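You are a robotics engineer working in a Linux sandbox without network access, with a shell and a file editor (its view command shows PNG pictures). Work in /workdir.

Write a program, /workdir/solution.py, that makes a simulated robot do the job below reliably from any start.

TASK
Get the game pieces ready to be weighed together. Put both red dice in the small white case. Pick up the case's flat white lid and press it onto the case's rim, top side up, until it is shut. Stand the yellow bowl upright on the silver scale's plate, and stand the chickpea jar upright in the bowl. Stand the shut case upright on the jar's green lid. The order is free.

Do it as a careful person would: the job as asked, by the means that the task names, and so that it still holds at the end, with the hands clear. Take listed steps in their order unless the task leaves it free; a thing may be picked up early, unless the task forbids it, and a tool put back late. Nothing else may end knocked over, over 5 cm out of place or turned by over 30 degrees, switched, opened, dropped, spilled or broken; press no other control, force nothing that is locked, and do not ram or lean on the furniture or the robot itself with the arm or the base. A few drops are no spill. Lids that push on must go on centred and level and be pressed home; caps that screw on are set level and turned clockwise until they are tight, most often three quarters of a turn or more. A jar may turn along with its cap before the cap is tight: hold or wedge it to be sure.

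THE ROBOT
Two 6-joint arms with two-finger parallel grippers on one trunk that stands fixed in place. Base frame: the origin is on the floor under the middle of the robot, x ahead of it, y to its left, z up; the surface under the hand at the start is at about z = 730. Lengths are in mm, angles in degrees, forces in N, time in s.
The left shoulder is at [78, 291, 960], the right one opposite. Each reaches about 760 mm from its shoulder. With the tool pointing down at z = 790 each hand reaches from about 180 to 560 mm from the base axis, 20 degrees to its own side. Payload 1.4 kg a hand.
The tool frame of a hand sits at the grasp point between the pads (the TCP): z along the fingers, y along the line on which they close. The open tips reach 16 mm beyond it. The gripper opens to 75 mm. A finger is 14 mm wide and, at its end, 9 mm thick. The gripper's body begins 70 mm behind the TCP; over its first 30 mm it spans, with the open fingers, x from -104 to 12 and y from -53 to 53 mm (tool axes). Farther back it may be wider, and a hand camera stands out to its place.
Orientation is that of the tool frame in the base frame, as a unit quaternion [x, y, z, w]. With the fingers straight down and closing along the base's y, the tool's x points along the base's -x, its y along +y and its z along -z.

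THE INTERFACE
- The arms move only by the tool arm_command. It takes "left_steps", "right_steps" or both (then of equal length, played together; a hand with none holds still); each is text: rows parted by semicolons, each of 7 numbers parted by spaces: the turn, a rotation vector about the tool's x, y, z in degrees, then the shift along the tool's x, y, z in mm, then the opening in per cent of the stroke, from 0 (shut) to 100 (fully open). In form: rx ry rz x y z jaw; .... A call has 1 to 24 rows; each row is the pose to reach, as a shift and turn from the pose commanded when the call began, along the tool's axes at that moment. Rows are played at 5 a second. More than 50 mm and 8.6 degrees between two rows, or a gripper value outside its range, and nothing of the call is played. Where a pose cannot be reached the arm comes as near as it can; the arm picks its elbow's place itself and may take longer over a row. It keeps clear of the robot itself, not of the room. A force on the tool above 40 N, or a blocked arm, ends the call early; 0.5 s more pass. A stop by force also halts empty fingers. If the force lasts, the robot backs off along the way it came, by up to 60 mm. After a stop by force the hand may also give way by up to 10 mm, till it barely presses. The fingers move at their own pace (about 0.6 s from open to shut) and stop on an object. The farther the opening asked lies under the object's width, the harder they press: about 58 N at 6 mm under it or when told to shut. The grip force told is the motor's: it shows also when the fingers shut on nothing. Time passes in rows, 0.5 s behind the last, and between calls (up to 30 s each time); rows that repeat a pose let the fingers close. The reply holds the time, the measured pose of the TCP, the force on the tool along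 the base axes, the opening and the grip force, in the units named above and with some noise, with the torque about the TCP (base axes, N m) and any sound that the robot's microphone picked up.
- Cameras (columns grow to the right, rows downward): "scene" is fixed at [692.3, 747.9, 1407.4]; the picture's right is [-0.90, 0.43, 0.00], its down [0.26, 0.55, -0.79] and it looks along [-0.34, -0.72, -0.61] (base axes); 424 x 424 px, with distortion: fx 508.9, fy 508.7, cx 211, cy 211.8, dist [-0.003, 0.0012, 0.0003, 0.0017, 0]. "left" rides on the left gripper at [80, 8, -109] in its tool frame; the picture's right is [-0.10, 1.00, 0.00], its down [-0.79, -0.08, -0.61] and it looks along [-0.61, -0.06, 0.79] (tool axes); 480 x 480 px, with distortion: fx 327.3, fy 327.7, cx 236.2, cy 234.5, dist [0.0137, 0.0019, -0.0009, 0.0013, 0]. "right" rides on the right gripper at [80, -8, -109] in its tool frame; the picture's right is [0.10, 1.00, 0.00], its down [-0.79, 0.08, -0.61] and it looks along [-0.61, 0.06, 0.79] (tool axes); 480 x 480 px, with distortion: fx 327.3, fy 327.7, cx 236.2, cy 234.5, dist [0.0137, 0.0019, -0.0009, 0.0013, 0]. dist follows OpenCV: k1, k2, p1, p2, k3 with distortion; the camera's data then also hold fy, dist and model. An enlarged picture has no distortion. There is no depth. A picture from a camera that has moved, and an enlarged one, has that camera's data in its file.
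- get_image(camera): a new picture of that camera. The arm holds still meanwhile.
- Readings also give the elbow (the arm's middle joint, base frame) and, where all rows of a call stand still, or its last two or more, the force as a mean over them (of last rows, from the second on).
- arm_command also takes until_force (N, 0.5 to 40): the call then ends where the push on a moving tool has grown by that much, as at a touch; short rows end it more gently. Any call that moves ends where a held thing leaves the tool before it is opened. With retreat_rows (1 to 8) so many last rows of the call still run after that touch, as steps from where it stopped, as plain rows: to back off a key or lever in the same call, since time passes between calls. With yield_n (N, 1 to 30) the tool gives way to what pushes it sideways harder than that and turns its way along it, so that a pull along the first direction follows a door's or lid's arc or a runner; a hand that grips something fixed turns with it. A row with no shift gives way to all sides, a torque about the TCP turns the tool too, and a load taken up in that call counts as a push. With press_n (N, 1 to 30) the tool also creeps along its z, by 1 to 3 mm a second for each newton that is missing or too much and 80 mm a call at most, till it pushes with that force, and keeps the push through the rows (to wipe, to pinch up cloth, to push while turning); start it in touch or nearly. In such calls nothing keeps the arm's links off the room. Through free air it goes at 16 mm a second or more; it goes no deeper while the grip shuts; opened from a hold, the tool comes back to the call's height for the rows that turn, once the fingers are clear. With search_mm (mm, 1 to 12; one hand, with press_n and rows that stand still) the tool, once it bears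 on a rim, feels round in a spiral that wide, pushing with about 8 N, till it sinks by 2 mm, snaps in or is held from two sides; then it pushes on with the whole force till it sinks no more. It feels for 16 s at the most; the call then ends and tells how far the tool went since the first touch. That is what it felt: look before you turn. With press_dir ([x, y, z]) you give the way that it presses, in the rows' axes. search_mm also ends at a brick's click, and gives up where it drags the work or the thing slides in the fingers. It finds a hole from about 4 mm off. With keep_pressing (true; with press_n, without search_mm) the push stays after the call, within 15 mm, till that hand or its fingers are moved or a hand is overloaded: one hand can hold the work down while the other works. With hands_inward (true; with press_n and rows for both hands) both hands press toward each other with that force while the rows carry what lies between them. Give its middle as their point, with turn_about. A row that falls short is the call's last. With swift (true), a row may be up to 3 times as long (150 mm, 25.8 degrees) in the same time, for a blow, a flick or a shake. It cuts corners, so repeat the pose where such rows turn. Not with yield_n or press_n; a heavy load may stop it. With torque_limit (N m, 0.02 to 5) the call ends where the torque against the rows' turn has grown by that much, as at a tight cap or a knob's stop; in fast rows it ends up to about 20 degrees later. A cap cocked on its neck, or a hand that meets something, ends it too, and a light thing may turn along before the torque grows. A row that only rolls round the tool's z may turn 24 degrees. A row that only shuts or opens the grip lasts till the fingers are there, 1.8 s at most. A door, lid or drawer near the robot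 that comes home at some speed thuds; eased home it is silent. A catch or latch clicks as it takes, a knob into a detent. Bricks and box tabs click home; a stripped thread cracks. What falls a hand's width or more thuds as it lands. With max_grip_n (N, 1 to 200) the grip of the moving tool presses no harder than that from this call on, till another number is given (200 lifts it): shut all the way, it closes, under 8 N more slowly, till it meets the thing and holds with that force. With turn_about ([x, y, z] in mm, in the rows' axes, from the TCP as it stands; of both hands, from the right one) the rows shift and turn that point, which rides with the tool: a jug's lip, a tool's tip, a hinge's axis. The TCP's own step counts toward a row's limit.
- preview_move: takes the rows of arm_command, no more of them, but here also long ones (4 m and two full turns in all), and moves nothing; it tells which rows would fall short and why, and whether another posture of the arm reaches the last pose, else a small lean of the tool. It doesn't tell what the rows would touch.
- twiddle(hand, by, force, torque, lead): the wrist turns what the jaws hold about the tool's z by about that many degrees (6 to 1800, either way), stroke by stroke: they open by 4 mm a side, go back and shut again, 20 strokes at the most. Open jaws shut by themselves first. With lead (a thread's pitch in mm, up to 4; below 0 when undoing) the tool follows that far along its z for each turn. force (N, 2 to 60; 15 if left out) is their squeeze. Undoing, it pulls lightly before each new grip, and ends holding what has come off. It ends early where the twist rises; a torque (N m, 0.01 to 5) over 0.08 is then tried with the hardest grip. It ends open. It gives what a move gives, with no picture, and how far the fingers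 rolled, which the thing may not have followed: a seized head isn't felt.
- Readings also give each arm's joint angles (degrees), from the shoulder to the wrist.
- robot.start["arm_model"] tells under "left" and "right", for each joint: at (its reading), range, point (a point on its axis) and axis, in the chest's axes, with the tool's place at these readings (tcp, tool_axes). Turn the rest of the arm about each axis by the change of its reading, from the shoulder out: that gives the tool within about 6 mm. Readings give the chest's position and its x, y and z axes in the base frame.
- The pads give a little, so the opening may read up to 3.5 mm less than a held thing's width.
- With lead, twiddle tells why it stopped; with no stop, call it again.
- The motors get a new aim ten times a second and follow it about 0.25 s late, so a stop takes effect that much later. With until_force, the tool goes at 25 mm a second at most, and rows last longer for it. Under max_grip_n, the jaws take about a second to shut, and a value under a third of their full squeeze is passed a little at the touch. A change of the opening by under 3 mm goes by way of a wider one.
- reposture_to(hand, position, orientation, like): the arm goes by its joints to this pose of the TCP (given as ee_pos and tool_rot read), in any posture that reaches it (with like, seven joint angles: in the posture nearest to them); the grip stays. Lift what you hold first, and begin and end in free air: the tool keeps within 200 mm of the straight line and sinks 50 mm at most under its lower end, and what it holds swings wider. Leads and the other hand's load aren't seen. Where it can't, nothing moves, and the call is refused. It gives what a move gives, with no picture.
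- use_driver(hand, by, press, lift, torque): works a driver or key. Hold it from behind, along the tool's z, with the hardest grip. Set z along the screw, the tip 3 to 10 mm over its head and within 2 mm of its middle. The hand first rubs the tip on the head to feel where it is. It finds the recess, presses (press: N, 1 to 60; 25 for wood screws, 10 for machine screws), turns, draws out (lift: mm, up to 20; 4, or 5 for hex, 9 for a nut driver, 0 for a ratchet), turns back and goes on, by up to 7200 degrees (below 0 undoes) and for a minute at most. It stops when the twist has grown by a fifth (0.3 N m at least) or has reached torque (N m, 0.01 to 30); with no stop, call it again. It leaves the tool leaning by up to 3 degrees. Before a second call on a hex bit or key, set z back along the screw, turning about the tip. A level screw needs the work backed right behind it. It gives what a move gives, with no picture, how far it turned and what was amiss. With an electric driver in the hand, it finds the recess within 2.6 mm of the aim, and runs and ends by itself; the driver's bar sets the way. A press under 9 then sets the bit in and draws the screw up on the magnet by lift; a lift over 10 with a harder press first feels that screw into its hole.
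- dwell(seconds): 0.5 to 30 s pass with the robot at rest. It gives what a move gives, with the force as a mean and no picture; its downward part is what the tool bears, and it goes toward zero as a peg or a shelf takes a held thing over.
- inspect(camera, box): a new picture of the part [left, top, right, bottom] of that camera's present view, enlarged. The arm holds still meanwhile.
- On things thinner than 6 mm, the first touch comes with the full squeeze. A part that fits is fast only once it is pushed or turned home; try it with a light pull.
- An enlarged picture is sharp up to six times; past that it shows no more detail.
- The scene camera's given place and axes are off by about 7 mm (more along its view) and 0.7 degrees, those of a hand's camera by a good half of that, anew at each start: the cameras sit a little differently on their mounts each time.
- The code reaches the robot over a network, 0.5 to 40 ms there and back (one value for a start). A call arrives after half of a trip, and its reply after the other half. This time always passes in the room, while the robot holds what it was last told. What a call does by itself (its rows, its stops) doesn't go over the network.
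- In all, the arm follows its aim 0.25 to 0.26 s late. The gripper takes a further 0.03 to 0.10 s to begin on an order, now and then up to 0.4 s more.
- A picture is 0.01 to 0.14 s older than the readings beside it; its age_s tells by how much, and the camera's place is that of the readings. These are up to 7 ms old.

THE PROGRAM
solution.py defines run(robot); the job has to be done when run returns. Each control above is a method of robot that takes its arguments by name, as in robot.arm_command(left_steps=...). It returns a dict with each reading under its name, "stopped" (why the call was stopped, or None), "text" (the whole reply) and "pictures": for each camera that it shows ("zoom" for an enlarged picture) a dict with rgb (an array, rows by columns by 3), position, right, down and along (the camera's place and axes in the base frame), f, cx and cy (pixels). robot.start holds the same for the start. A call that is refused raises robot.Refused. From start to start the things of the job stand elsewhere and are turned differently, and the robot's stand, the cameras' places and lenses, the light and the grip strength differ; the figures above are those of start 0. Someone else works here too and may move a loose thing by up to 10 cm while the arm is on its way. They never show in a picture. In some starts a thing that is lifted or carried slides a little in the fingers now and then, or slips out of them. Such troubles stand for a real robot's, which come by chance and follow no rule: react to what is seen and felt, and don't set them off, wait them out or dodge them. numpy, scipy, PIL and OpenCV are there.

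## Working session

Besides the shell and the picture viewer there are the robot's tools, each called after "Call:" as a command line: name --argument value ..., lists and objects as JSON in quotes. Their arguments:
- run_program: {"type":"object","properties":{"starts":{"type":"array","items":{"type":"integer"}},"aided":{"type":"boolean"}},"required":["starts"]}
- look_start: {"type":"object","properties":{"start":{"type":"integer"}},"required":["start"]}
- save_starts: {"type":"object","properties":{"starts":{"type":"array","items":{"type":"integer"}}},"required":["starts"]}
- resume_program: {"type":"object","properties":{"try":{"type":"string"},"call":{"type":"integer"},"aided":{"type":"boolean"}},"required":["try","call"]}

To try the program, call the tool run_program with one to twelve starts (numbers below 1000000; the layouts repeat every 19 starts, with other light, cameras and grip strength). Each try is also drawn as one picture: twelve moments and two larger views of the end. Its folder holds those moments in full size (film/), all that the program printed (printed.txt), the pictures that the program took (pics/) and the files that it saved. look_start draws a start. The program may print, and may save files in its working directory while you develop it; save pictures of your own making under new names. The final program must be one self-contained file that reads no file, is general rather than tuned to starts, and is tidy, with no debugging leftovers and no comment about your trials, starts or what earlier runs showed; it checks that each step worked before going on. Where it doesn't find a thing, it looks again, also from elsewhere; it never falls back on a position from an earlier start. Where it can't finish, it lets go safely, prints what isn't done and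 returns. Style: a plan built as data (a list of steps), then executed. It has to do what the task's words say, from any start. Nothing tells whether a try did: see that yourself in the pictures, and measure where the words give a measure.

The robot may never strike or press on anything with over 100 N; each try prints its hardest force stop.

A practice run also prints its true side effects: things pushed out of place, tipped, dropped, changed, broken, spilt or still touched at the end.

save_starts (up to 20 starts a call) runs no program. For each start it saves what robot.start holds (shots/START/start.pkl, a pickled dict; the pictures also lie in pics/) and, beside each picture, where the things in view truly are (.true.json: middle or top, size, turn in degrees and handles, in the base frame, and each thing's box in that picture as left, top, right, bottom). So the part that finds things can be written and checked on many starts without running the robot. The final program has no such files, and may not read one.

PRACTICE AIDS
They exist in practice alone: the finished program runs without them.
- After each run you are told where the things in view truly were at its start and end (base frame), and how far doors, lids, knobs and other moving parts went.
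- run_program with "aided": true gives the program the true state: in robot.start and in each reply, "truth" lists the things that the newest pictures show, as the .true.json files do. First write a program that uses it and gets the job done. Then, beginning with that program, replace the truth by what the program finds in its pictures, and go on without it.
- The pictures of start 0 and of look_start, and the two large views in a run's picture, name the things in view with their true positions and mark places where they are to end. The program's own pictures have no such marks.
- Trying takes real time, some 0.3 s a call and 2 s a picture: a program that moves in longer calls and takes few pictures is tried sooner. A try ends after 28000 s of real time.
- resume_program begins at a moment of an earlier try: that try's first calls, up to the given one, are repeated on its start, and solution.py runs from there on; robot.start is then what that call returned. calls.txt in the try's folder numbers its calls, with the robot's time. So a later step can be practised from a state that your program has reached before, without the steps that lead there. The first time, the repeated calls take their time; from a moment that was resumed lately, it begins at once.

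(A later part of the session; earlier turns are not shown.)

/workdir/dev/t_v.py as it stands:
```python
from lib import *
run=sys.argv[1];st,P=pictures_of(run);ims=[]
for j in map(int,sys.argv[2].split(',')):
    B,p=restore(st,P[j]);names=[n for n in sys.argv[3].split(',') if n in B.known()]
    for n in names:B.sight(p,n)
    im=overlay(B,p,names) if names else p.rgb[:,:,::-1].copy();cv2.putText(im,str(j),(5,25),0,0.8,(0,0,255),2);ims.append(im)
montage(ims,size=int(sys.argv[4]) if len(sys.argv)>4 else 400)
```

```bash
cd /workdir/dev; python3 t_v.py 035_start78 33,34,35,36,38,40,42,45,47,50,55,60 case,lid; grep -A32 "^pick" ../runs/035_start170/debug.txt | cut -c1-200 | head -75
```

```text
pick lid left [560.6 -19.2 748.   63.8   0.  -10.   -0. ]
   #10 l jar-0.58/1.0/-1 lid+0.75/1.0/2 die 1+0.94/1.0/1 scale+0.54/0.3/7
   #10 l lid+0.75/1.0/2 jar+0.62/1.0/2 die 1+0.94/1.0/1 scale+0.58/0.3/3
   #10 l die 1+0.92/1.0/1 jar+0.62/1.0/2 lid+0.74/1.0/1 scale+0.59/0.3/3
   #10 l jar-0.58/1.0/-1 lid+0.75/1.0/2 die 1+0.94/1.0/1
   #10 l jar-0.42/0.7/-1 lid+0.77/1.0/2 die 1+0.94/1.0/2 scale+0.55/0.3/5
   #10 l lid+0.77/1.0/2 jar+0.60/1.0/2 die 1+0.94/1.0/2 scale+0.54/0.3/7
   #10 l die 1+0.94/1.0/2 jar-0.58/1.0/-1 lid+0.75/1.0/2 scale+0.55/0.3/6
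   #10 l jar-0.42/0.7/-1 lid+0.77/1.0/2 die 1+0.94/1.0/2
   #11 l lid+0.75/1.0/7
   #12 l jar+0.68/0.7/1 lid+0.63/1.0/3 die 1+0.95/1.0/1
   #13 l lid+0.71/1.0/3
  at grasp [-1.1  0.2 -1.5  0.1  0.2 -0.1] [-3.4  1.4  4.2]
   TRUTH lid [590, 124, 735] yaw -135 tilt 0 err [ 4.7  0.1 -0. ]
   bear 0 0.0 [-3.4  1.4  4.2] []
   touch 2.0
  width 40.2
   #14 l jar+0.73/0.7/4 lid+0.62/1.0/2 die 1+0.92/1.0/0
   #15 l lid+0.69/1.0/0
   TRUTH lid [590, 124, 767] yaw -135 tilt 0 err [3.3 0.4 0.8]
   #16 l jar+0.73/0.6/4 case+0.74/0.9/3 lid+0.56/1.0/0 die 1+1.00/1.0/2 die 2+0.84/1.0/3 scale+0.90/0.4/1
   #17 l case+0.71/0.8/1 lid-0.47/1.0/-1 (again)-0.29/1.0/-1
   #18 l jar+0.54/0.7/1 case+0.79/0.9/1 lid+0.56/1.0/1 die 1+1.00/1.0/2 scale+0.92/0.4/1
   #19 l case+0.74/0.9/1 lid+0.56/1.0/0
   #20 s case+0.75/0.7/3 lid+0.67/0.8/2
   #21 l jar+0.60/0.5/1 case+0.78/0.7/1 lid+0.54/1.0/1 die 1+1.00/1.0/2 die 2+0.85/0.3/2 scale+0.92/0.4/1
   #22 l case+0.78/0.7/1 lid-0.47/1.0/-1 (again)-0.55/1.0/-1
   TRUTH case [418, -2, 765] yaw 14 tilt 0 err [ 4.  -0.3  0.3] | lid [420, 0, 817] yaw -164 tilt 1 err [ 2.1 -2.1  0.3]
   lower 8 [-1.   0.9 -4.1 -0.1  0.1  0.2] [-0.6  1.3  4.9]
   bear 7 5.2 [ 0.6  0.  15.9] []
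   TRUTH lid [422, -2, 803] yaw -164 tilt 6 err [ 0.6 -1.2 -2.2] | case [419, -3, 765] yaw 15 tilt 0 err [3.  0.7 0.3]
   rocked -1.0 [0. 0. 0.] pivot 1.4
   #23 l jar+0.56/0.6/1 case+0.74/0.9/3 lid+0.80/1.0/4 die 1+1.00/1.0/2 scale+0.90/0.4/1
--
pick lid left [482.4 -29.  748.9 -60.9  -0.    6.   -0. ]
   #28 l case+0.85/0.5/4 lid-0.45/1.0/-1 die 2+0.91/1.0/5 scale+0.67/0.4/3
   #28 l lid-0.46/1.0/-1 case+0.85/0.5/4 die 2+0.91/1.0/5 scale+0.67/0.4/3
   #28 l die 2+0.89/1.0/1 case+0.78/0.4/4 lid-0.40/1.0/-1 scale+0.67/0.4/3
   #28 l scale+0.56/0.4/9 case+0.64/0.4/10 lid-0.46/1.0/-1 die 2+0.91/1.0/4
   #28 l case+0.88/0.4/3 lid+0.70/1.0/2 die 2+0.91/1.0/4 scale+0.68/0.4/6
   #28 l lid+0.71/1.0/1 case+0.85/0.4/3 die 2+0.91/1.0/4 scale+0.68/0.4/6
   #28 l die 2+0.89/1.0/1 case+0.91/0.4/4 lid+0.70/1.0/2 scale+0.68/0.4/5
   #28 l case+0.88/0.4/3 lid+0.70/1.0/2 die 2+0.91/1.0/4
   #29 l lid+0.86/1.0/1
   #30 l case+0.95/0.2/2 lid+0.83/1.0/2 die 2+0.94/1.0/2 scale+0.71/0.3/1
   #31 l lid+0.84/1.0/1
  at grasp [ 4.  -3.3 -1.1 -0.7 -1.4 -0.3] [-4.9  3.9  4.4]
   TRUTH lid [479, 63, 735] yaw 91 tilt 0 err [ 2.7 -2.2 -0. ]
   bear 0 0.0 [-4.9  3.9  4.4] []
   touch 0.4
  width 39.8
   #32 l lid+0.56/0.9/7 die 2+0.92/1.0/0
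   #33 l lid+0.54/0.9/0
   TRUTH lid [473, 62, 768] yaw 92 tilt 0 err [ 2.   0.4 -2.1]
   #34 l bowl+0.88/0.3/2 case+0.87/1.0/1 lid-0.37/0.9/-1 die 1+0.96/1.0/1 die 2+0.70/0.5/1 scale+0.91/0.4/2
   #35 l case+0.91/1.0/2 lid-0.26/0.9/-1 (again)-0.23/0.9/-1
   #36 l case+0.70/0.7/1 lid-0.43/0.9/-1 die 1+1.00/1.0/2 die 2+0.88/1.0/2 scale+0.86/0.6/2
   #37 l case+0.70/0.7/0 lid-0.46/0.9/-1 (again)-0.22/0.9/-1
   #38 s case+0.61/0.7/2 lid-0.45/0.7/-1 (again)-0.39/0.7/-1
   #39 l case+0.76/0.6/1 lid-0.44/0.9/-1 die 1+1.00/1.0/1 die 2+0.82/1.0/1 scale+0.82/0.5/2
   #40 l case+0.78/0.6/0 lid+0.51/0.9/1
   TRUTH case [417, -1, 765] yaw 17 tilt 0 err [ 3.1 -1.8  0.3] | lid [421, 1, 818] yaw -164 tilt 8 err [-1.2 -3.3 -0.9]
   lower 6 [-0.7  0.2 -6.8  0.3  0.2  0. ] [-2.8  2.8  1.2]
   bear 9 9.9 [-0.7  0.5 15.6] []
   TRUTH lid [421, 0, 802] yaw -164 tilt 8 err [-2.  -2.  -3.1] | case [418, -1, 765] yaw 16 tilt 0 err [ 2.1 -1.8  0.3]
   rocked 0.9 [0. 0. 0.] pivot 8.8
   #41 l case+0.77/0.6/1 lid-0.48/0.9/-1 die 1+1.00/1.0/2 die 2+0.84/1.0/1 scale+0.83/0.6/2
```

View /workdir/pics/m.png

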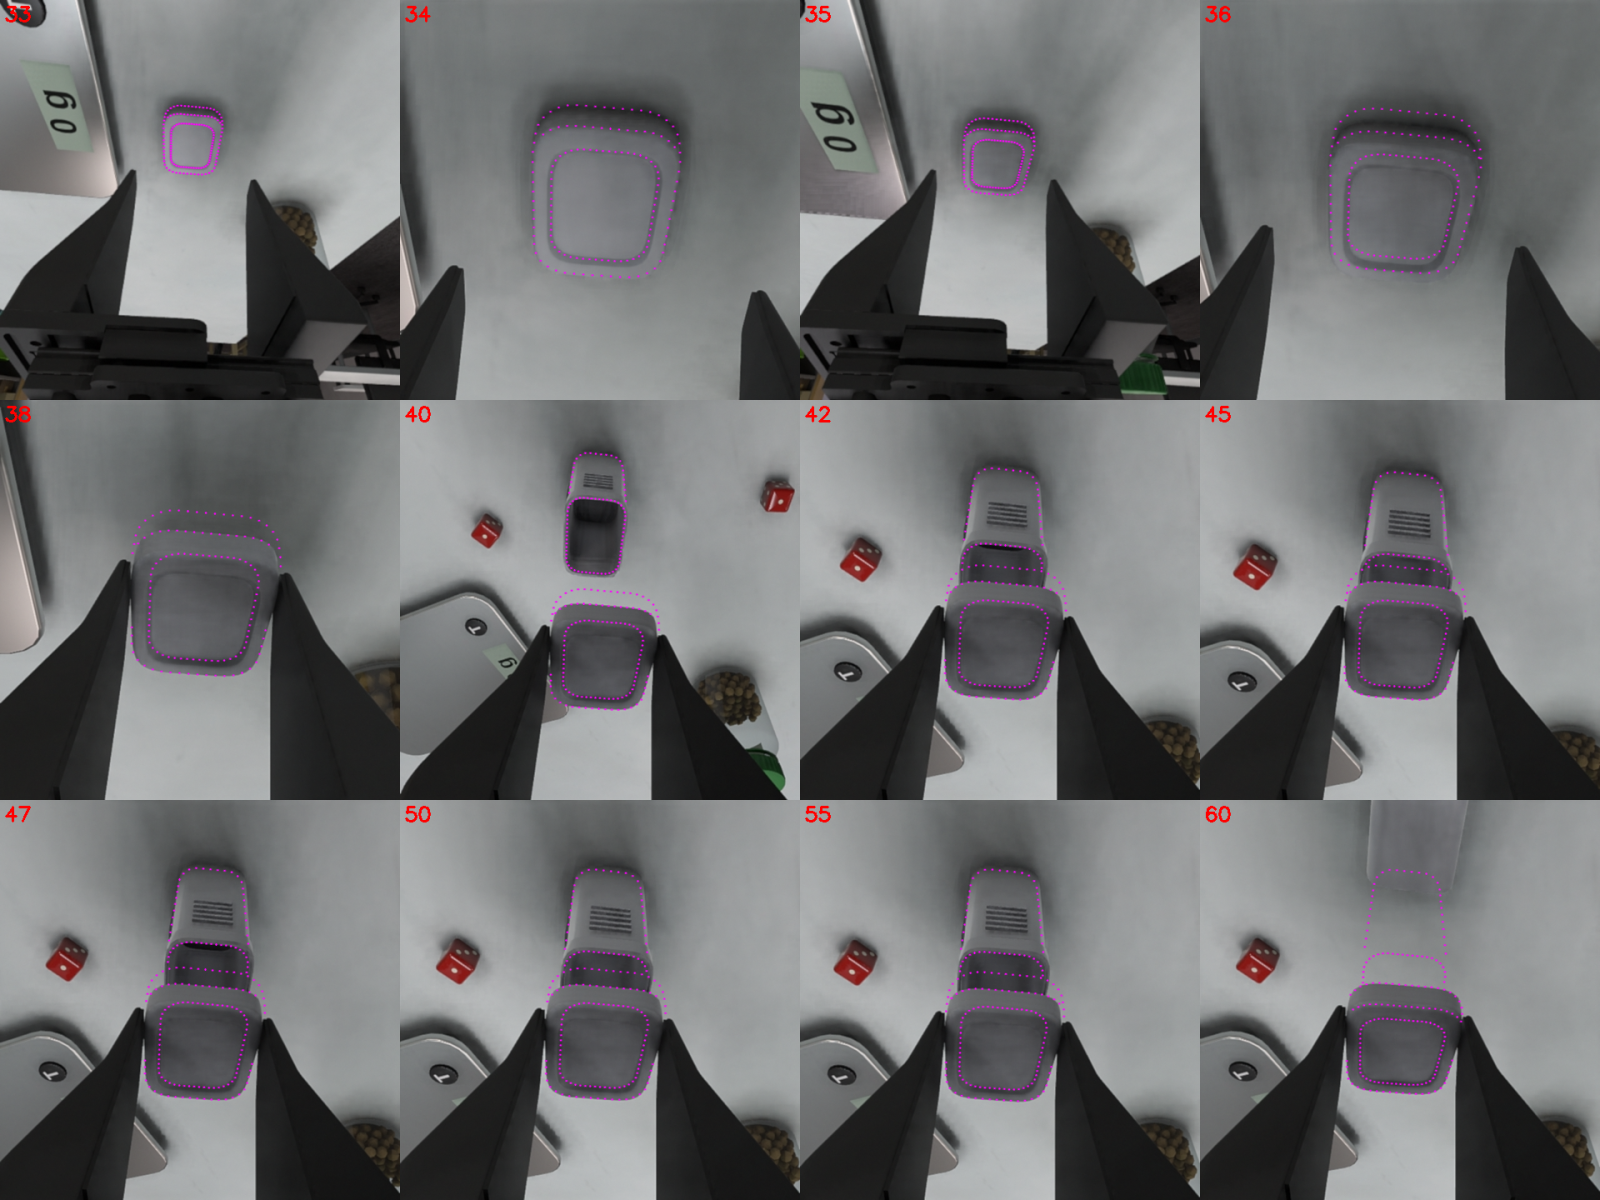

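```bash
cd /workdir; ls; ls dev; wc -l src/*.py; cat src/50_belief.py
```

```text
dev
pics
runs
shots
solution.py
src
start0
tab.py
build.py
bundle.py
bundle2.py
cal.py
cal2.py
calls.py
chain.py
dbg.py
dg.sh
e1.py
e10.py
e11.py
e12.py
e13.py
e17.py
e2.py
e3.py
e4.py
e5.py
e6.py
e7.py
e8.py
e9.py
ed.py
err.py
fitcam.py
fr.npy
kin.py
lib.py
mk_set.py
mk_starts.py
over.py
rec.py
show.py
t_11.py
t_44.py
t_47.py
t_aim.py
t_beam.py
t_body.py
t_cand.py
t_cand2.py
t_cand3.py
t_clar.py
t_clar2.py
t_creep.py
t_depth.py
t_edge.py
t_edge2.py
t_find.py
t_first.py
t_force.py
t_fr.py
t_grain.py
t_grain2.py
t_hand.py
t_hand2.py
t_hang.py
t_hit.py
t_lay.py
t_lid.py
t_lid2.py
t_lid3.py
t_lidstat.py
t_ly.py
t_ly2.py
t_ly3.py
t_ly4.py
t_lyp.py
t_lyq.py
t_lyr.py
t_mount.py
t_mount2.py
t_near.py
t_o.py
t_o2.py
t_o3.py
t_o4.py
t_oor.py
t_oor2.py
t_oor3.py
t_ov.py
t_ph.py
t_plan.py
t_plan2.py
t_q.py
t_sc2.py
t_scale.py
t_seq.py
t_slide.py
t_st.py
t_state.py
t_steps.py
t_stiff.py
t_touch.py
t_v.py
v_cand.py
vis0.py
x_aided.py
x_body.py
x_drop.py
x_hand.py
x_lid.py
x_off.py
x_pop.py
x_settle.py
x_short.py
   143 src/10_geometry.py
    97 src/20_shapes.py
   273 src/30_vision.py
    88 src/40_chain.py
   293 src/50_belief.py
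   288 src/60_arm.py
   220 src/70_eyes.py
    51 src/75_grips.py
   429 src/80_job.py
   178 src/90_plan.py
  2060 total
# ---------------------------------------------------------------- what is known, and how well

SCENE_DOUBT = [4.5, 4.5, 9, 0.5, 0.5, 0.5]          # both in the camera's axes
MOUNT_DOUBT = [2.5, 2.5, 5.5, 0.3, 0.3, 0.3]
BASE_DOUBT = [3.5, 3.5, 3.5, 0.3, 0.6, 0.1]
JOINT_DOUBT = [0.6, 0.8, 0.8, 2.5, 1.7, 2.4]
SAG_DOUBT = [0.001, 0.07, 0.1, 0.4, 0.4, 0.4]
PLAY_DOUBT = np.array([0.3, 0.3, 0.3, 0.5, 0.5, 0.5])
ARM_DOUBTS = {"base": BASE_DOUBT, "offset": JOINT_DOUBT, "sag": SAG_DOUBT, "play": PLAY_DOUBT}
TABLE_MIDDLE = np.array([400, 240, TABLE + 60])
PLAUSIBLE, CERTAIN, STRIKING = 0.5, 0.62, 0.72          # shares of a shape's edge points that a picture must bear out
GRAIN = 0.3          # a clarity so far below those shares marks an outline that lies on mere grain
STANDING = np.array([1, 1, 0.01, 0.01, 0.01, 1])


class Thing:
    """A thing's pose is in the base frame, or in the tool frame of the hand that holds it."""

    def __init__(self, kind):
        self.kind, self.frame, self.holder = kind, None, None
        self.last, self.plausible = None, PLAUSIBLE

    @property
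    def shape(self):
        return SHAPES[self.kind]


class Belief:
    """A Kalman filter over the cameras' mounts, the joints' reading errors and the things' poses."""

    def __init__(self, start, things):
        self.things = {name: Thing(kind) for name, kind in things.items()}
        self.chains = {side: Chain(start, side) for side in SIDES}
        doubts = {"scene": SCENE_DOUBT, **{name: np.zeros(6) for name in things}}
        for side in SIDES:
            doubts.update({(side, part): doubt for part, doubt in {"mount": MOUNT_DOUBT, **ARM_DOUBTS}.items()})
        self.slots = {key: slice(6 * i, 6 * i + 6) for i, key in enumerate(doubts)}
        self.state = np.zeros(6 * len(doubts))
        self.spread = np.diag(np.concatenate(list(doubts.values())) ** 2.0)
        self.footings = {side: self.footing(side) for side in SIDES}
        self.joints, self.readings, self.openings = {}, {}, {}
        self.payloads = dict.fromkeys(SIDES, 0.0)
        self.read(start)
        self.scene = Picture("scene", start["pictures"]["scene"]).given
        self.mounts = {side: inverse(self.readings[side]) @ Picture(side, start["pictures"][side]).given
                       for side in SIDES}
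        for side, mount in self.mounts.items():
            slot, axes = self.slots[side, "mount"], both(mount[:3, :3])
            self.spread[slot, slot] = axes @ self.spread[slot, slot] @ axes.T

    def read(self, reply):
        """Takes in a reply's readings; the joints' play is partly forgotten as they move."""
        for side in SIDES:
            joints = np.array(reply[side + "_joint angles"])[MOVING]
            reading = pose(Rotation.from_quat(reply[side + "_tool_rot"]).as_matrix(), reply[side + "_ee_pos"])
            if side in self.joints:
                if np.abs(twist_between(reading, self.readings[side])).max() < 0.25:
                    joints, reading = self.joints[side], self.readings[side]
                moved = np.abs(joints - self.joints[side])
                kept = np.exp(-(moved + 0.3 * moved.max()) / 25)
                slot = self.slots[side, "play"]
                self.state[slot] *= kept
                self.spread[slot] *= kept[:, None]
                self.spread[:, slot] *= kept
                self.spread[slot, slot] += np.diag(PLAY_DOUBT ** 2 * (1 - kept ** 2))
            self.joints[side], self.readings[side] = joints, reading
            self.openings[side] = reply[side + "_gripper_width"]

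    def part(self, key):
        return self.state[self.slots[key]]

    def picker(self, key):
        result = np.zeros((6, len(self.state)))
        result[:, self.slots[key]] = np.eye(6)
        return result

    def joint_errors(self, side, joints):
        """The matrix that gives the true joint angles less the read ones from the state."""
        load = self.chains[side].torques(joints, self.payloads[side])
        return (self.picker((side, "offset")) + self.picker((side, "play"))
                + load[:, None] * self.picker((side, "sag")))

    def footing(self, side):
        """The twist of a whole arm per unit of the state.

        The readings are taken to be about right in the middle of the table, whatever the joints' offsets.
        """
        chain = self.chains[side]
        slope = chain.jacobian(chain.solve(tool_pose(TABLE_MIDDLE * [1, SIDES[side], 1], 0, 90)))
        slope[3:] = 0
        return self.picker((side, "base")) - slope @ self.picker((side, "offset"))

    def hand_at(self, side, reading, joints):
        """The true pose of a tool at some reading, and its twist per unit of the state."""
        chain, errors = self.chains[side], self.joint_errors(side, joints)
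        true = joints + errors @ self.state
        frame = nudged(reading, twist_between(chain.pose(joints), chain.pose(true)))
        slope = lever(frame[:3, 3] - TABLE_MIDDLE * [1, SIDES[side], 1]) @ self.footings[side]
        return nudged(frame, slope @ self.state), slope + chain.jacobian(true) @ errors

    def hand(self, side):
        return self.hand_at(side, self.readings[side], self.joints[side])

    def reading_for(self, side, frame):
        """What the motors read when the tool is truly at this pose."""
        reading = frame
        for _ in range(3):
            joints = self.chains[side].solve(reading, stretch=True)
            reading = nudged(reading, twist_between(self.hand_at(side, reading, joints)[0], frame))
        return reading

    def riding(self, side, local, key):
        hand, slope = self.hand(side)
        frame = hand @ nudged(local, self.part(key))
        return frame, lever(frame[:3, 3] - hand[:3, 3]) @ slope + both(hand[:3, :3]) @ self.picker(key)

    def camera(self, camera):
        if camera in SIDES:
            return self.riding(camera, self.mounts[camera], (camera, "mount"))
        frame = self.scene @ nudged(np.eye(4), self.part("scene"))
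        return frame, both(self.scene[:3, :3]) @ self.picker("scene")

    def target(self, name):
        if name in SIDES:
            return self.hand(name)
        thing = self.things[name]
        if thing.holder:
            return self.riding(thing.holder, thing.frame, name)
        return nudged(thing.frame, self.part(name)), self.picker(name)

    def pose(self, name):
        return self.target(name)[0]

    def relation(self, origin, target):
        """One located frame in the axes of another, with its twist per unit of the state."""
        (base, base_slope), (frame, slope) = origin, target
        slope = both(base[:3, :3].T) @ (slope - lever(frame[:3, 3] - base[:3, 3]) @ base_slope)
        return inverse(base) @ frame, slope

    def reset(self, key, doubt):
        slot = self.slots[key]
        self.state[slot] = self.spread[slot] = self.spread[:, slot] = 0
        self.spread[slot, slot] = np.diag(np.square(doubt))

    def put(self, name, frame, doubt, holder=None):
        """Starts afresh with a thing at a pose in the base frame."""
        thing = self.things[name]
        thing.holder, thing.frame = holder, inverse(self.pose(holder)) @ frame if holder else frame
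        self.reset(name, doubt)

    def unlearn(self, side):
        """Starts afresh with an arm's reading errors."""
        for part, doubt in ARM_DOUBTS.items():
            self.reset((side, part), doubt)

    def vagueness(self, camera, name):
        """By how many mm a thing may be off across a camera's view."""
        slope = self.relation(self.camera(camera), self.target(name))[1][:2]
        return np.sqrt(np.linalg.eigvalsh(slope @ self.spread @ slope.T)[-1])

    def loosen(self, name, doubt):
        slot = self.slots[name]
        self.spread[slot, slot] += np.diag(np.square(doubt))

    def correct(self, relation, measured, information):
        """Takes in a measured pose; `relation` gives the expected one for the present state."""
        prior = self.state.copy()
        for _ in range(3):
            expected, slope = relation()
            gain = self.spread @ slope.T @ np.linalg.solve(
                np.eye(6) + information @ slope @ self.spread @ slope.T, information)
            self.state = prior + gain @ (twist_between(expected, measured) + slope @ (self.state - prior))
        self.spread -= gain @ slope @ self.spread
        self.spread = (self.spread + self.spread.T) / 2

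    def touch(self, side, height):
        """Takes in that a hand's lowest fingertip rests on a level surface."""
        tips = np.vstack([(FINGER[0] + [0, self.openings[side] / 2, 0]) * [1, sign, 1] for sign in (-1, 1)])
        tip = pose(None, tips[apply(self.pose(side), tips)[:, 2].argmin()])

        def relation():
            hand, slope = self.hand(side)
            return hand @ tip, lever(hand[:3, :3] @ tip[:3, 3]) @ slope

        measured = relation()[0]
        debug("   touch", round(measured[2, 3] - height, 1))
        measured[2, 3] = height
        self.correct(relation, measured, np.diag([0, 0, 1 / 1.5 ** 2, 0, 0, 0]))

    def screens(self, camera, name):
        """Everything that may stand between a camera and the named thing, in camera axes."""
        view = inverse(self.camera(camera)[0])
        result = [Screen(view, BEAM_HULL, 0)]
        for other, thing in self.things.items():
            if other != name and thing.frame is not None:
                frame = view @ self.pose(other)
                if frame[2, 3] > -thing.shape.radius and not (other == "bowl" and self.in_bowl(name)):
                    result += [Screen(frame, planes, 1.0 if other == "scale" else -0.7) for planes in thing.shape.hulls]
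        for side, chain in self.chains.items():
            hand, own = view @ self.pose(side), side == camera
            held = name in self.things and self.things[name].holder == side
            if name != side:
                result += [Screen(hand @ pose(None, [0, sign * self.openings[side] / 2, 0]), planes,
                                  -1.0 if own or held else -4)
                           for sign, hulls in FINGER_HULLS.items() for planes in hulls]
            result.append(Screen(hand, PALM_HULL, -1 if own else -8))
            if not own:
                result += [Screen(hand, WRIST_HULL, -8), Screen(hand, CAMERA_HULL, -5)]
                _, axes, points = chain.forward(self.joints[side])
                for start, end in (points[1:3], points[2:4]):
                    along = (end - start) / norm(end - start)
                    link = pose(np.column_stack([np.cross(axes[1], along), axes[1], along]), start)
                    result.append(Screen(view @ link, LINK_HULL, -5))
        return result

    def in_bowl(self, name):
        if name not in self.known():
            return False
        place = (self.pose(name) - self.pose("bowl"))[:3, 3]
        return norm(place[:2]) < BOWL_RADIUS and 0 < place[2] < BOWL_HEIGHT

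    def expectation(self, camera, name):
        """A thing's shape and pose as a camera should see it, its slope, and what may hide it."""
        shape = open_fingers(self.openings[name]) if name in SIDES else self.things[name].shape
        return shape, *self.relation(self.camera(camera), self.target(name)), self.screens(camera, name)

    def share(self, picture, name):
        """How much of a thing's outline a camera should have in view."""
        shape, frame, _, screens = self.expectation(picture.camera, name)
        return traces_of(picture, shape, frame, screens, 30)[1]

    def spot(self, name, camera, frame, doubt):
        """Starts afresh with a thing that a camera shows on the ray toward this pose."""
        self.put(name, frame, [150, 150, *doubt[2:]])
        seen = inverse(self.camera(camera)[0]) @ frame
        ray, information = seen[:3, 3] / norm(seen[:3, 3]), np.zeros((6, 6))
        information[:3, :3] = (np.eye(3) - np.outer(ray, ray)) / doubt[0] ** 2
        self.correct(lambda: self.relation(self.camera(camera), self.target(name)), seen, information)

    def sight(self, picture, name, least=PLAUSIBLE):
        """Looks for a thing, or a hand's fingers, where it is expected, and learns from the fit.

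        Gives the fit's quality if it is there, 0 if it is not, None if too little of it is in view.
        """
        shape, frame, slope, screens = self.expectation(picture.camera, name)
        share = traces_of(picture, shape, frame, screens, 30)[1]
        if share < 0.25 or shape.radius * picture.focus[0] / norm(frame[:3, 3]) < 7:
            return None
        per_mm = np.r_[1e-4 + 0.5 / picture.focus, 0.004 + 4 / shape.radius ** 2]
        floor = np.r_[[0.1, 0.1, 0.4] + norm(frame[:3, 3]) * per_mm, np.full(3, 0.25 + 12 / shape.radius)]
        aim = both(Rotation.align_vectors([frame[:3, 3] / norm(frame[:3, 3])], [UP])[0].as_matrix())
        floor = aim @ np.diag((shape.roughness * floor) ** 2) @ aim.T
        spread = slope @ self.spread @ slope.T
        fits = [fit_shape(picture, shape, shifted(frame, UP * depth), spread + floor, screens)
                for depth in ((0, -6, 6, -12, 12) if name in SIDES else (0,))]
        fit = max(filter(None, fits), key=lambda fit: fit.quality, default=None)
        debug.last = fit, share, -1
        if fit is None or fit.count < 12 or fit.quality * min(1, fit.share / (0.7 * share)) < least \
                or fit.clarity < least - GRAIN:
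            return 0.0 if share > 0.5 else None
        information = np.linalg.solve(np.eye(6) + fit.information @ floor, fit.information)
        miss = twist_between(frame, fit.frame)
        strain = miss @ np.linalg.solve(np.eye(6) + information @ spread, information) @ miss
        debug.last = fit, share, strain
        if strain > 45:
            return 0.0
        self.correct(lambda: self.relation(self.camera(picture.camera), self.target(name)), fit.frame, information)
        return fit.quality

    def snapshot(self):
        return copy.deepcopy((self.state, self.spread, self.joints, self.readings,
                              [(thing.frame, thing.holder) for thing in self.things.values()]))

    def restore(self, snapshot):
        self.state, self.spread, self.joints, self.readings, places = copy.deepcopy(snapshot)
        for thing, place in zip(self.things.values(), places):
            thing.frame, thing.holder = place

    def suppose(self, side, frame):
        """Sets an arm as if it stood at a pose, to judge the view from there."""
        self.readings[side] = self.reading_for(side, frame)
        self.joints[side] = self.chains[side].solve(self.readings[side], stretch=True)

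    def known(self):
        return [name for name, thing in self.things.items() if thing.frame is not None]

    def standing(self):
        return [name for name in self.known() if not self.things[name].holder]

    def forget(self, name):
        thing = self.things[name]
        thing.last = None if thing.holder or thing.frame is None else self.pose(name)
        thing.frame = thing.holder = None
```

```bash
cd /workdir; cat src/30_vision.py; cat dev/lib.py; cat dev/t_v.py
```

```text
# ---------------------------------------------------------------- edges in pictures

# Points along one edge: on the thing, in the picture, and the outward normal there.
Trace = namedtuple("Trace", "edge points pixels normals")
Screen = namedtuple("Screen", "frame planes shrink")
# quality: the share of the points that lie on an edge; clarity: how well the picture's gradient suits the outline.
Fit = namedtuple("Fit", "frame information quality clarity count share")
CELL = 60          # side of the squares, in pixels, in which a picture is searched


class Picture:
    def __init__(self, camera, data):
        self.camera, self.rgb, self.size = camera, data["rgb"], data["rgb"].shape[0]
        self.focus = np.array([data["f"], data.get("fy", data["f"])])
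        self.centre = np.array([data["cx"], data["cy"]])
        self.lens = np.array(data.get("dist", np.zeros(5)))
        axes = np.column_stack([data["right"], data["down"], data["along"]])
        self.given = pose(Rotation.from_matrix(axes).as_matrix(), data["position"])
        self.cache = {}

    def project(self, points):
        flat = points[..., :2] / np.maximum(points[..., 2:], 5)
        if self.lens.any():
            k1, k2, p1, p2 = self.lens[:4]
            x, y = flat[..., 0], flat[..., 1]
            r = np.minimum(x * x + y * y, 2)
            gain = 1 + k1 * r + k2 * r * r
            flat = np.stack([x * gain + 2 * p1 * x * y + p2 * (r + 2 * x * x),
                             y * gain + p1 * (r + 2 * y * y) + 2 * p2 * x * y], -1)
        return flat * self.focus + self.centre

    def rays(self, pixels):
        flat = (np.asarray(pixels, float) - self.centre) / self.focus
        return np.concatenate([flat, np.ones_like(flat[..., :1])], -1)

    def channel(self, colour, blur=0.8):
        if (colour, blur) not in self.cache:
            r, g, b = cv2.split(cv2.GaussianBlur(self.rgb.astype(np.float32), (0, 0), blur))
            total = r + g + b + 40
            if colour == "grey":
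                image = np.sqrt(total / 100)
            elif colour == "dark red":
                image = self.channel("red", blur) - 0.3 * self.channel("grey", blur)
            else:
                excess = {"red": r - np.maximum(g, b), "yellow": np.minimum(r, g) - b,
                          "green": g - (r + b) / 2}[colour]
                image = 2 * excess / total
            self.cache[colour, blur] = image
        return self.cache[colour, blur]

    def slopes(self, colour, contrast, blur):
        """The colour's gradient, softly limited to length one, as two flat arrays."""
        if (colour, contrast, blur) not in self.cache:
            image = self.channel(colour, blur)
            x, y = (cv2.Sobel(image, cv2.CV_32F, a, 1 - a) * (blur / 4) for a in (1, 0))
            size = np.hypot(x, y) + contrast * (0.025 if colour == "grey" else 0.06)
            x, y = x / size, y / size
            for part in (x, y):
                part[[0, -1]] = part[:, [0, -1]] = 0
            self.cache[colour, contrast, blur] = x.ravel(), y.ravel()
        return self.cache[colour, contrast, blur]

    def agreement(self, trace, pixels, blur):
        """How well the gradient at these pixels suits the trace's edge, from -1 to 1."""
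        x, y = self.slopes(trace.edge.colour, trace.edge.contrast, blur)
        whole = np.clip(np.rint(pixels).astype(np.int32), 0, self.size - 1)
        at = whole[..., 1] * self.size + whole[..., 0]
        x, y, (nx, ny) = x[at], y[at], trace.normals.T.astype(np.float32)
        across = x * nx + y * ny
        across = -trace.edge.sign * across if abs(trace.edge.sign) == 1 else np.abs(across)
        return across - np.abs(x * ny - y * nx)

    def offsets(self, trace, reach, blur):
        """How far along each normal the nearest clear edge lies, and its weight."""
        span = int(np.ceil(reach)) + 1
        steps = np.arange(-span - 3, span + 4, dtype=float)
        along = trace.normals[:, ::-1] * [1, -1]
        grid = trace.pixels[:, None] + steps[:, None] * trace.normals[:, None]
        image, value = self.channel(trace.edge.colour, blur), 0
        for side in (-1.5, 0, 1.5):
            where = (grid + side * along[:, None]).astype(np.float32)
            value = value + cv2.remap(image, where, None, cv2.INTER_LINEAR,
                                      borderMode=cv2.BORDER_REPLICATE) / 3
        if trace.edge.sign == 2:
            step = (value[:, :-6] + value[:, 6:]) / 2 - value[:, 3:-3]
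        else:
            step = value[:, 2:-4] - value[:, 4:-2]
            step = step * trace.edge.sign if trace.edge.sign else np.abs(step)
        step = step / trace.edge.contrast
        steps, middle = steps[4:-4], step[:, 1:-1]
        peak = (middle >= step[:, :-2]) & (middle > step[:, 2:]) & (middle > 0.011)
        merit = np.where(peak, np.sqrt(np.abs(middle)) * np.exp(-0.8 * (steps / reach) ** 2), 0)
        rows, best = np.arange(len(merit)), merit.argmax(1)
        before, top, after = (step[rows, best + k] for k in range(3))
        found = merit.max(1) > 0
        fine = np.where(found, 0.5 * (before - after) / np.minimum(before - 2 * top + after, -1e-9), 0)
        return steps[best] + fine, np.where(found, np.abs(top) / (np.abs(top) + 0.03), 0)


def traces_of(picture, shape, frame, screens=(), count=90, border=4):
    """The visible edges of a shape at a pose in the camera's axes, and their share of all."""
    eye, traces, total = inverse(frame)[:3, 3], [], 0
    screens = [(inverse(s.frame)[:3, 3], inverse(s.frame) @ frame, s) for s in screens]
    for edge in shape.edges:
        corners = edge.points
        seen = apply(frame, corners)
        level = edge.kind in ("face", "brow")
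        if seen[:, 2].min() < 15 or level and eye[2] - corners[0, 2] < 0.15 * norm(eye - corners[0]):
            continue
        flat = picture.project(seen)
        a = cv2.convexHull(flat.astype(np.float32), returnPoints=False).ravel() \
            if edge.kind == "solid" else np.arange(len(corners))
        b = np.roll(a, -1)
        outward = np.sign((flat[a, 0] * flat[b, 1] - flat[b, 0] * flat[a, 1]).sum())
        if edge.kind == "line":
            a, b = a[:-1], b[:-1]
        run = flat[b] - flat[a]
        length = np.hypot(*run.T) + 1e-9
        ends = np.r_[0, np.cumsum(length)]
        number = int(np.clip(ends[-1] / 2.5, 8, count))
        spots = (np.arange(number) + 0.5) * ends[-1] / number
        piece = np.searchsorted(ends, spots) - 1
        part = ((spots - ends[piece]) / length[piece])[:, None]
        a, b = a[piece], b[piece]
        points = corners[a] * (1 - part) + corners[b] * part
        pixels = picture.project(apply(frame, points))
        normals = outward * run[piece][:, ::-1] * [1, -1] / length[piece][:, None]
        keep = np.ones(number, bool)
        if edge.kind == "brow":
            side = (corners[b] - corners[a])[:, [1, 0]] * [1, -1]
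            keep = (side * (eye - points)[:, :2]).sum(1) > 0.2 * norm(eye) * np.hypot(*side.T)
        elif edge.kind == "solid" and len(shape.hulls) > 1:
            beyond = points + 0.5 * (points - eye) * (edge.colour == "grey")
            for planes in shape.hulls:
                keep &= ~screened(planes, eye, beyond, 0.4)
        total += keep.sum()
        keep &= ((pixels > border) & (pixels < picture.size - 1 - border)).all(1)
        for screen_eye, into, screen in screens:
            if keep.any():
                keep &= ~screened(screen.planes, screen_eye, apply(into, points), screen.shrink)
        if keep.any():
            traces.append(Trace(edge, points[keep], pixels[keep], normals[keep]))
    return traces, sum(len(t.points) for t in traces) / max(total, 1)


def shift_scores(picture, traces, shifts, blur):
    """The traces' mean agreement with the picture at each of some shifts."""
    traces = [t for t in traces if t.edge.sign != 2] or traces
    total = sum(picture.agreement(t, t.pixels + shifts[:, None], blur).sum(1) for t in traces)
    return total / sum(len(t.points) for t in traces)


def best_shift(picture, shape, frame, spread, screens):
    """Slides the outline over the part of the picture that `spread` allows; gives a twist."""
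    middle = apply(frame, UP * shape.height / 2)
    depth, zoom = middle[2], picture.focus[0] / middle[2]
    moves = zoom * np.array([[1, 0, -middle[0] / depth], [0, 1, -middle[1] / depth]])
    moves = moves @ lever(middle - frame[:3, 3])[:3]
    window = moves @ spread @ moves.T + np.eye(2) * 0.5
    reach = np.minimum(3.5 * np.sqrt(np.diag(window)), 170)
    rest = spread - spread @ moves.T @ np.linalg.solve(window, moves @ spread)
    size = max(shape.radius, shape.height / 2) * zoom
    warp = size * np.sqrt(rest[2, 2] / depth ** 2 + np.radians(1) ** 2 * np.trace(rest[3:, 3:]) / 2)
    blur = min((1.0, 1.6, 2.5, 4.0), key=lambda b: abs(b - max(0.6 * warp, reach.max() / 40)))
    traces = traces_of(picture, shape, frame, screens, 36, -reach.max() / 2)[0]
    if reach.max() < 3.5 or not traces:
        return np.zeros(6), reach.max()
    axes = [np.arange(-(r // blur), r // blur + 1) * blur for r in reach]
    shifts = np.stack(np.meshgrid(*axes), -1).reshape(-1, 2)
    strain = (shifts @ np.linalg.inv(window) * shifts).sum(1)
    shifts, strain = shifts[strain < 14], strain[strain < 14]
    shift = shifts[np.argmax(shift_scores(picture, traces, shifts, blur) - 0.008 * strain)]
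    return spread @ moves.T @ np.linalg.solve(window, shift), min(max(2 * warp, 1.5 * blur), 18)


def fit_shape(picture, shape, frame, spread, screens=()):
    """Fits a shape to the picture's edges, from a pose in camera axes with covariance `spread`."""
    twist, reach = best_shift(picture, shape, frame, spread, screens)
    prior = np.linalg.inv(spread + np.eye(6) * 1e-4)
    zoom = picture.focus[0] / frame[2, 3]
    noise, finest = np.hypot(0.4, 0.2 * zoom), max(2.0, 0.8 * zoom)
    stages = [r for r in (18, 12, 8, 8, 5.5, 5.5, 4, 3) if finest < r <= max(reach * 1.3, 4)]
    for reach in stages + [finest] * 3:
        current = nudged(frame, twist)
        traces, share = traces_of(picture, shape, current, screens)
        if not traces:
            return None
        measured = [picture.offsets(t, reach, 0.8 if reach < 7 else 1.6) for t in traces]
        offset, weight = (np.concatenate(column) for column in zip(*measured))
        seen = apply(current, np.vstack([t.points for t in traces]))
        normal = np.vstack([t.normals for t in traces]) * picture.focus / seen[:, 2:]
        slope = np.c_[normal, -(normal * seen[:, :2]).sum(1) / seen[:, 2]]
        rows = np.c_[slope, np.radians(np.cross(seen - current[:3, 3], slope))]
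        step = np.zeros(6)
        for _ in range(4):
            miss = offset - rows @ step
            trust = weight / (1 + (miss / (0.45 * reach)) ** 2) ** 2 / (3 * noise ** 2 + 0.1 * reach ** 2)
            information = rows.T @ (rows * trust[:, None])
            step = np.linalg.solve(information + prior, rows.T @ (trust * offset) - prior @ twist)
        twist = twist + step
    straight = np.concatenate([
        picture.agreement(t, t.pixels + t.normals * (o - 1.5 * (t.edge.sign == 2))[:, None], 1.0) > 0.03
        for t, (o, _) in zip(traces, measured)])
    good = (weight > 0) & straight & (np.abs(miss) < 0.55 * finest)
    free = np.linalg.solve(information + 1e-3 * prior, rows.T @ (trust * miss))
    clarity = max(shift_scores(picture, traces, np.zeros((1, 2)), blur)[0] for blur in (1.0, 2.5))
    return Fit(nudged(frame, twist + free), information, good.mean(), clarity, int(good.sum()), share)


def ground(picture, camera, pixel, height):
    """Where a pixel's ray meets a level, if that is anywhere near the robot's reach."""
    ray = camera[:3, :3] @ picture.rays(pixel)
    if ray[2] > -0.15:
        return None
    place = camera[:3, 3] + ray * (height - camera[2, 3]) / ray[2]
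    return place if place[0] > 0 and np.hypot(place[0] - 60, abs(place[1]) - 300) < 850 else None


def red_spots(picture, camera, height):
    """The places of red patches of a die's size on a level surface, the reddest first."""
    redness, found = picture.channel("red"), []
    count, labels, stats, middles = cv2.connectedComponentsWithStats(
        cv2.morphologyEx((redness > 0.2).astype(np.uint8), cv2.MORPH_CLOSE, np.ones((3, 3), np.uint8)))
    for label in range(1, count):
        place = ground(picture, camera, middles[label], height + 8)
        if place is not None:
            side = 16 * picture.focus[0] / apply(inverse(camera), place)[2]
            peak = redness[labels == label].max()
            if 0.2 < stats[label, cv2.CC_STAT_AREA] / side ** 2 < 3 and peak > 0.3:
                found.append((peak, upright(place - 8 * UP, 0)))
    return [frame for _, frame in sorted(found, key=lambda f: -f[0])[:5]]


def likeliest(picture, shape, camera, height, posture, pixel):
    """Scans a shape's long edges over the cell round a pixel; gives the best score, its pixel and its yaw."""
    view, lying, rise = inverse(camera), lies(posture.frame), apply(posture.frame, UP * shape.height / 2)[2]
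    middle, best = ground(picture, camera, pixel, height + rise), (0.0, pixel, 0)
    if middle is None:
        return best
    size = (shape.height / 2 if lying else shape.radius) * picture.focus[0] / apply(view, middle)[2]
    blur = 1.0 if size < 20 else 1.6 if size < 35 else 2.5 if size < 60 else 4.0
    span = np.arange(-CELL / 2, CELL / 2, max(blur, 1.5))
    shifts = np.stack(np.meshgrid(span, span), -1).reshape(-1, 2)
    long = shape._replace(edges=[edge for edge in shape.edges if np.ptp(edge.points, axis=0).max() > shape.radius])
    for yaw in range(0, 180 if lying or shape.period else 1, 15):
        traces = traces_of(picture, long, view @ upright(middle - UP * rise, yaw) @ posture.frame, (), 28, -CELL)[0]
        if traces:
            scores = shift_scores(picture, traces, shifts, blur)
            best = max(best, (scores.max(), pixel + shifts[scores.argmax()], yaw), key=lambda b: b[0])
    return best


def candidates(picture, shape, camera, height, screens, posture):
    """The likeliest upright frames on a level, anywhere in a picture, that bear a shape in some posture."""
    view, rise = inverse(camera), apply(posture.frame, UP * shape.height / 2)[2]
    scan = functools.partial(likeliest, picture, shape, camera, height, posture)
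    cells = itertools.product(range(CELL // 2, picture.size + CELL // 2, CELL), repeat=2)
    spots = sorted((scan(np.array(cell)) for cell in cells), key=lambda spot: -spot[0])[:14]
    spots += [scan(pixel) for _, pixel, _ in spots[:7]]
    fits, loose = [], both(view[:3, :3]) @ np.diag(np.maximum(posture.doubt, [6, 6, 4, 1, 1, 0]))
    for (score, pixel, yaw), flip in itertools.product(spots, range(0, shape.period or 1, 180)):
        middle = ground(picture, camera, pixel, height + rise)
        if score and middle is not None:
            frame = upright(middle - UP * rise, yaw + flip)
            seen = view @ frame @ posture.frame
            fit = fit_shape(picture, shape, seen, loose @ loose.T, screens)
            if fit and fit.quality > 0.4 and traces_of(picture, shape, seen, screens)[1] > 0.4:
                fits.append((fit.quality, frame))
    result = []
    for _, frame in sorted(fits, key=lambda f: -f[0]):
        if all(norm(twist_between(frame, other)) > 15 for other in result):
            result.append(frame)
    return result[:3]
import glob,sys,os
sys.path.insert(0,'/workdir/dev')
for f in sorted(glob.glob('/workdir/src/*.py')): exec(compile(open(f).read(),f,'exec'))
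exec(open('/workdir/dev/dbg.py').read().split('_print=')[0]);debug.quiet=True
from rec import load,pic
import pickle
np.set_printoptions(precision=2,suppress=True,linewidth=170)
NAMES={'small case':'case','small case lid':'lid','bowl':'bowl','chickpea jar lid':'jar','dice':'die','kitchen scale pan':'scale'}
ALL={'bowl':'bowl','jar':'jar','scale':'scale','die 1':'die','die 2':'die','case':'case','lid':'lid'}
def truth_poses(truth):
    out={}
    for t in truth:
        if t['name'] in NAMES:
            n=NAMES[t['name']];p=np.array(t.get('centre',t.get('top')),float);R=turn([0,0,t['yaw']]);p[2]=730
            if n=='scale':p=p-R@[0,17.5,0]
            if n=='die':n='die 2' if 'die 1' in out else 'die 1'
            out[n]=pose(R,p)
    return out
def decoded(r): return {**r,'pictures':{c:pic(p) for c,p in r['pictures'].items()}}
def overlay(B,P,names=None):
    im=P.rgb[:,:,::-1].copy()
    for n in names or [n for n,t in B.things.items() if t.frame is not None]:
        sh=open_fingers(B.openings[n]) if n in SIDES else B.things[n].shape
        fr=inverse(B.camera(P.camera)[0])@B.pose(n)
        for t in traces_of(P,sh,fr,B.screens(P.camera,n),60)[0]:
            for u in t.pixels: cv2.circle(im,(int(u[0]*16),int(u[1]*16)),10,(255,0,255),-1,cv2.LINE_AA,4)
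    return im
def montage(ims,cols=4,size=400,path='/workdir/pics/m.png'):
    ims=[cv2.resize(i,(size,size),interpolation=cv2.INTER_AREA) for i in ims]
    while len(ims)%cols: ims.append(ims[0]*0)
    cv2.imwrite(path,np.vstack([np.hstack(ims[i:i+cols]) for i in range(0,len(ims),cols)]))

def pictures_of(run):
    L=load('/workdir/runs/'+run);st=decoded(L[0][2]);return st,[(n,k,r) for n,k,r,_ in L[1:] if r['pictures']]
def restore(st,entry):
    n,k,r=entry;b=r['belief'];B=Belief(st,{n:t[0] for n,t in b['things'].items()})
    for key in ('state','spread'):setattr(B,key,b[key].copy())
    for key in ('joints','readings','openings','payloads'):setattr(B,key,dict(b[key]))
    for n,(kind,frame,holder) in b['things'].items():B.things[n].frame=frame;B.things[n].holder=holder
    return B,Picture(k['camera'],pic(list(r['pictures'].values())[0]))
def closeup(B,P,name,size=480,fit=None):
    sh=open_fingers(B.openings[name]) if name in SIDES else B.things[name].shape
    fr=inverse(B.camera(P.camera)[0])@B.pose(name) if fit is None else fit
    c=apply(fr,UP*sh.height/2);u=P.project(c);r=1.25*np.hypot(sh.radius,sh.height/2)*P.focus[0]/c[2];k=size/2/r
    im=cv2.warpAffine(P.rgb[:,:,::-1],np.array([[k,0,size/2-k*u[0]],[0,k,size/2-k*u[1]]]),(size,size),flags=cv2.INTER_CUBIC)
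    for t in traces_of(P,sh,fr,B.screens(P.camera,name),50)[0]:
        for v in (t.pixels-u)*k+size/2: cv2.circle(im,(int(v[0]*16),int(v[1]*16)),16,(255,0,255),-1,cv2.LINE_AA,4)
    return im
def job_at(run,j):
    """A Job with the belief logged at picture j, and no robot."""
    import types
    st,P=pictures_of(run);J=Job(types.SimpleNamespace(start=st));B,p=restore(st,P[j]);J.belief=J.eyes.belief=B
    for a in J.arms.values():a.belief=B;a.aim=B.readings[a.side]
    for n,t in B.things.items():
        if t.holder:J.working=J.arms[t.holder];J.working.load=n
        if t.frame is not None:J.ground.append(B.pose(n)[:2,3])
    return J
from lib import *
run=sys.argv[1];st,P=pictures_of(run);ims=[]
for j in map(int,sys.argv[2].split(',')):
    B,p=restore(st,P[j]);names=[n for n in sys.argv[3].split(',') if n in B.known()]
    for n in names:B.sight(p,n)
    im=overlay(B,p,names) if names else p.rgb[:,:,::-1].copy();cv2.putText(im,str(j),(5,25),0,0.8,(0,0,255),2);ims.append(im)
montage(ims,size=int(sys.argv[4]) if len(sys.argv)>4 else 400)
```

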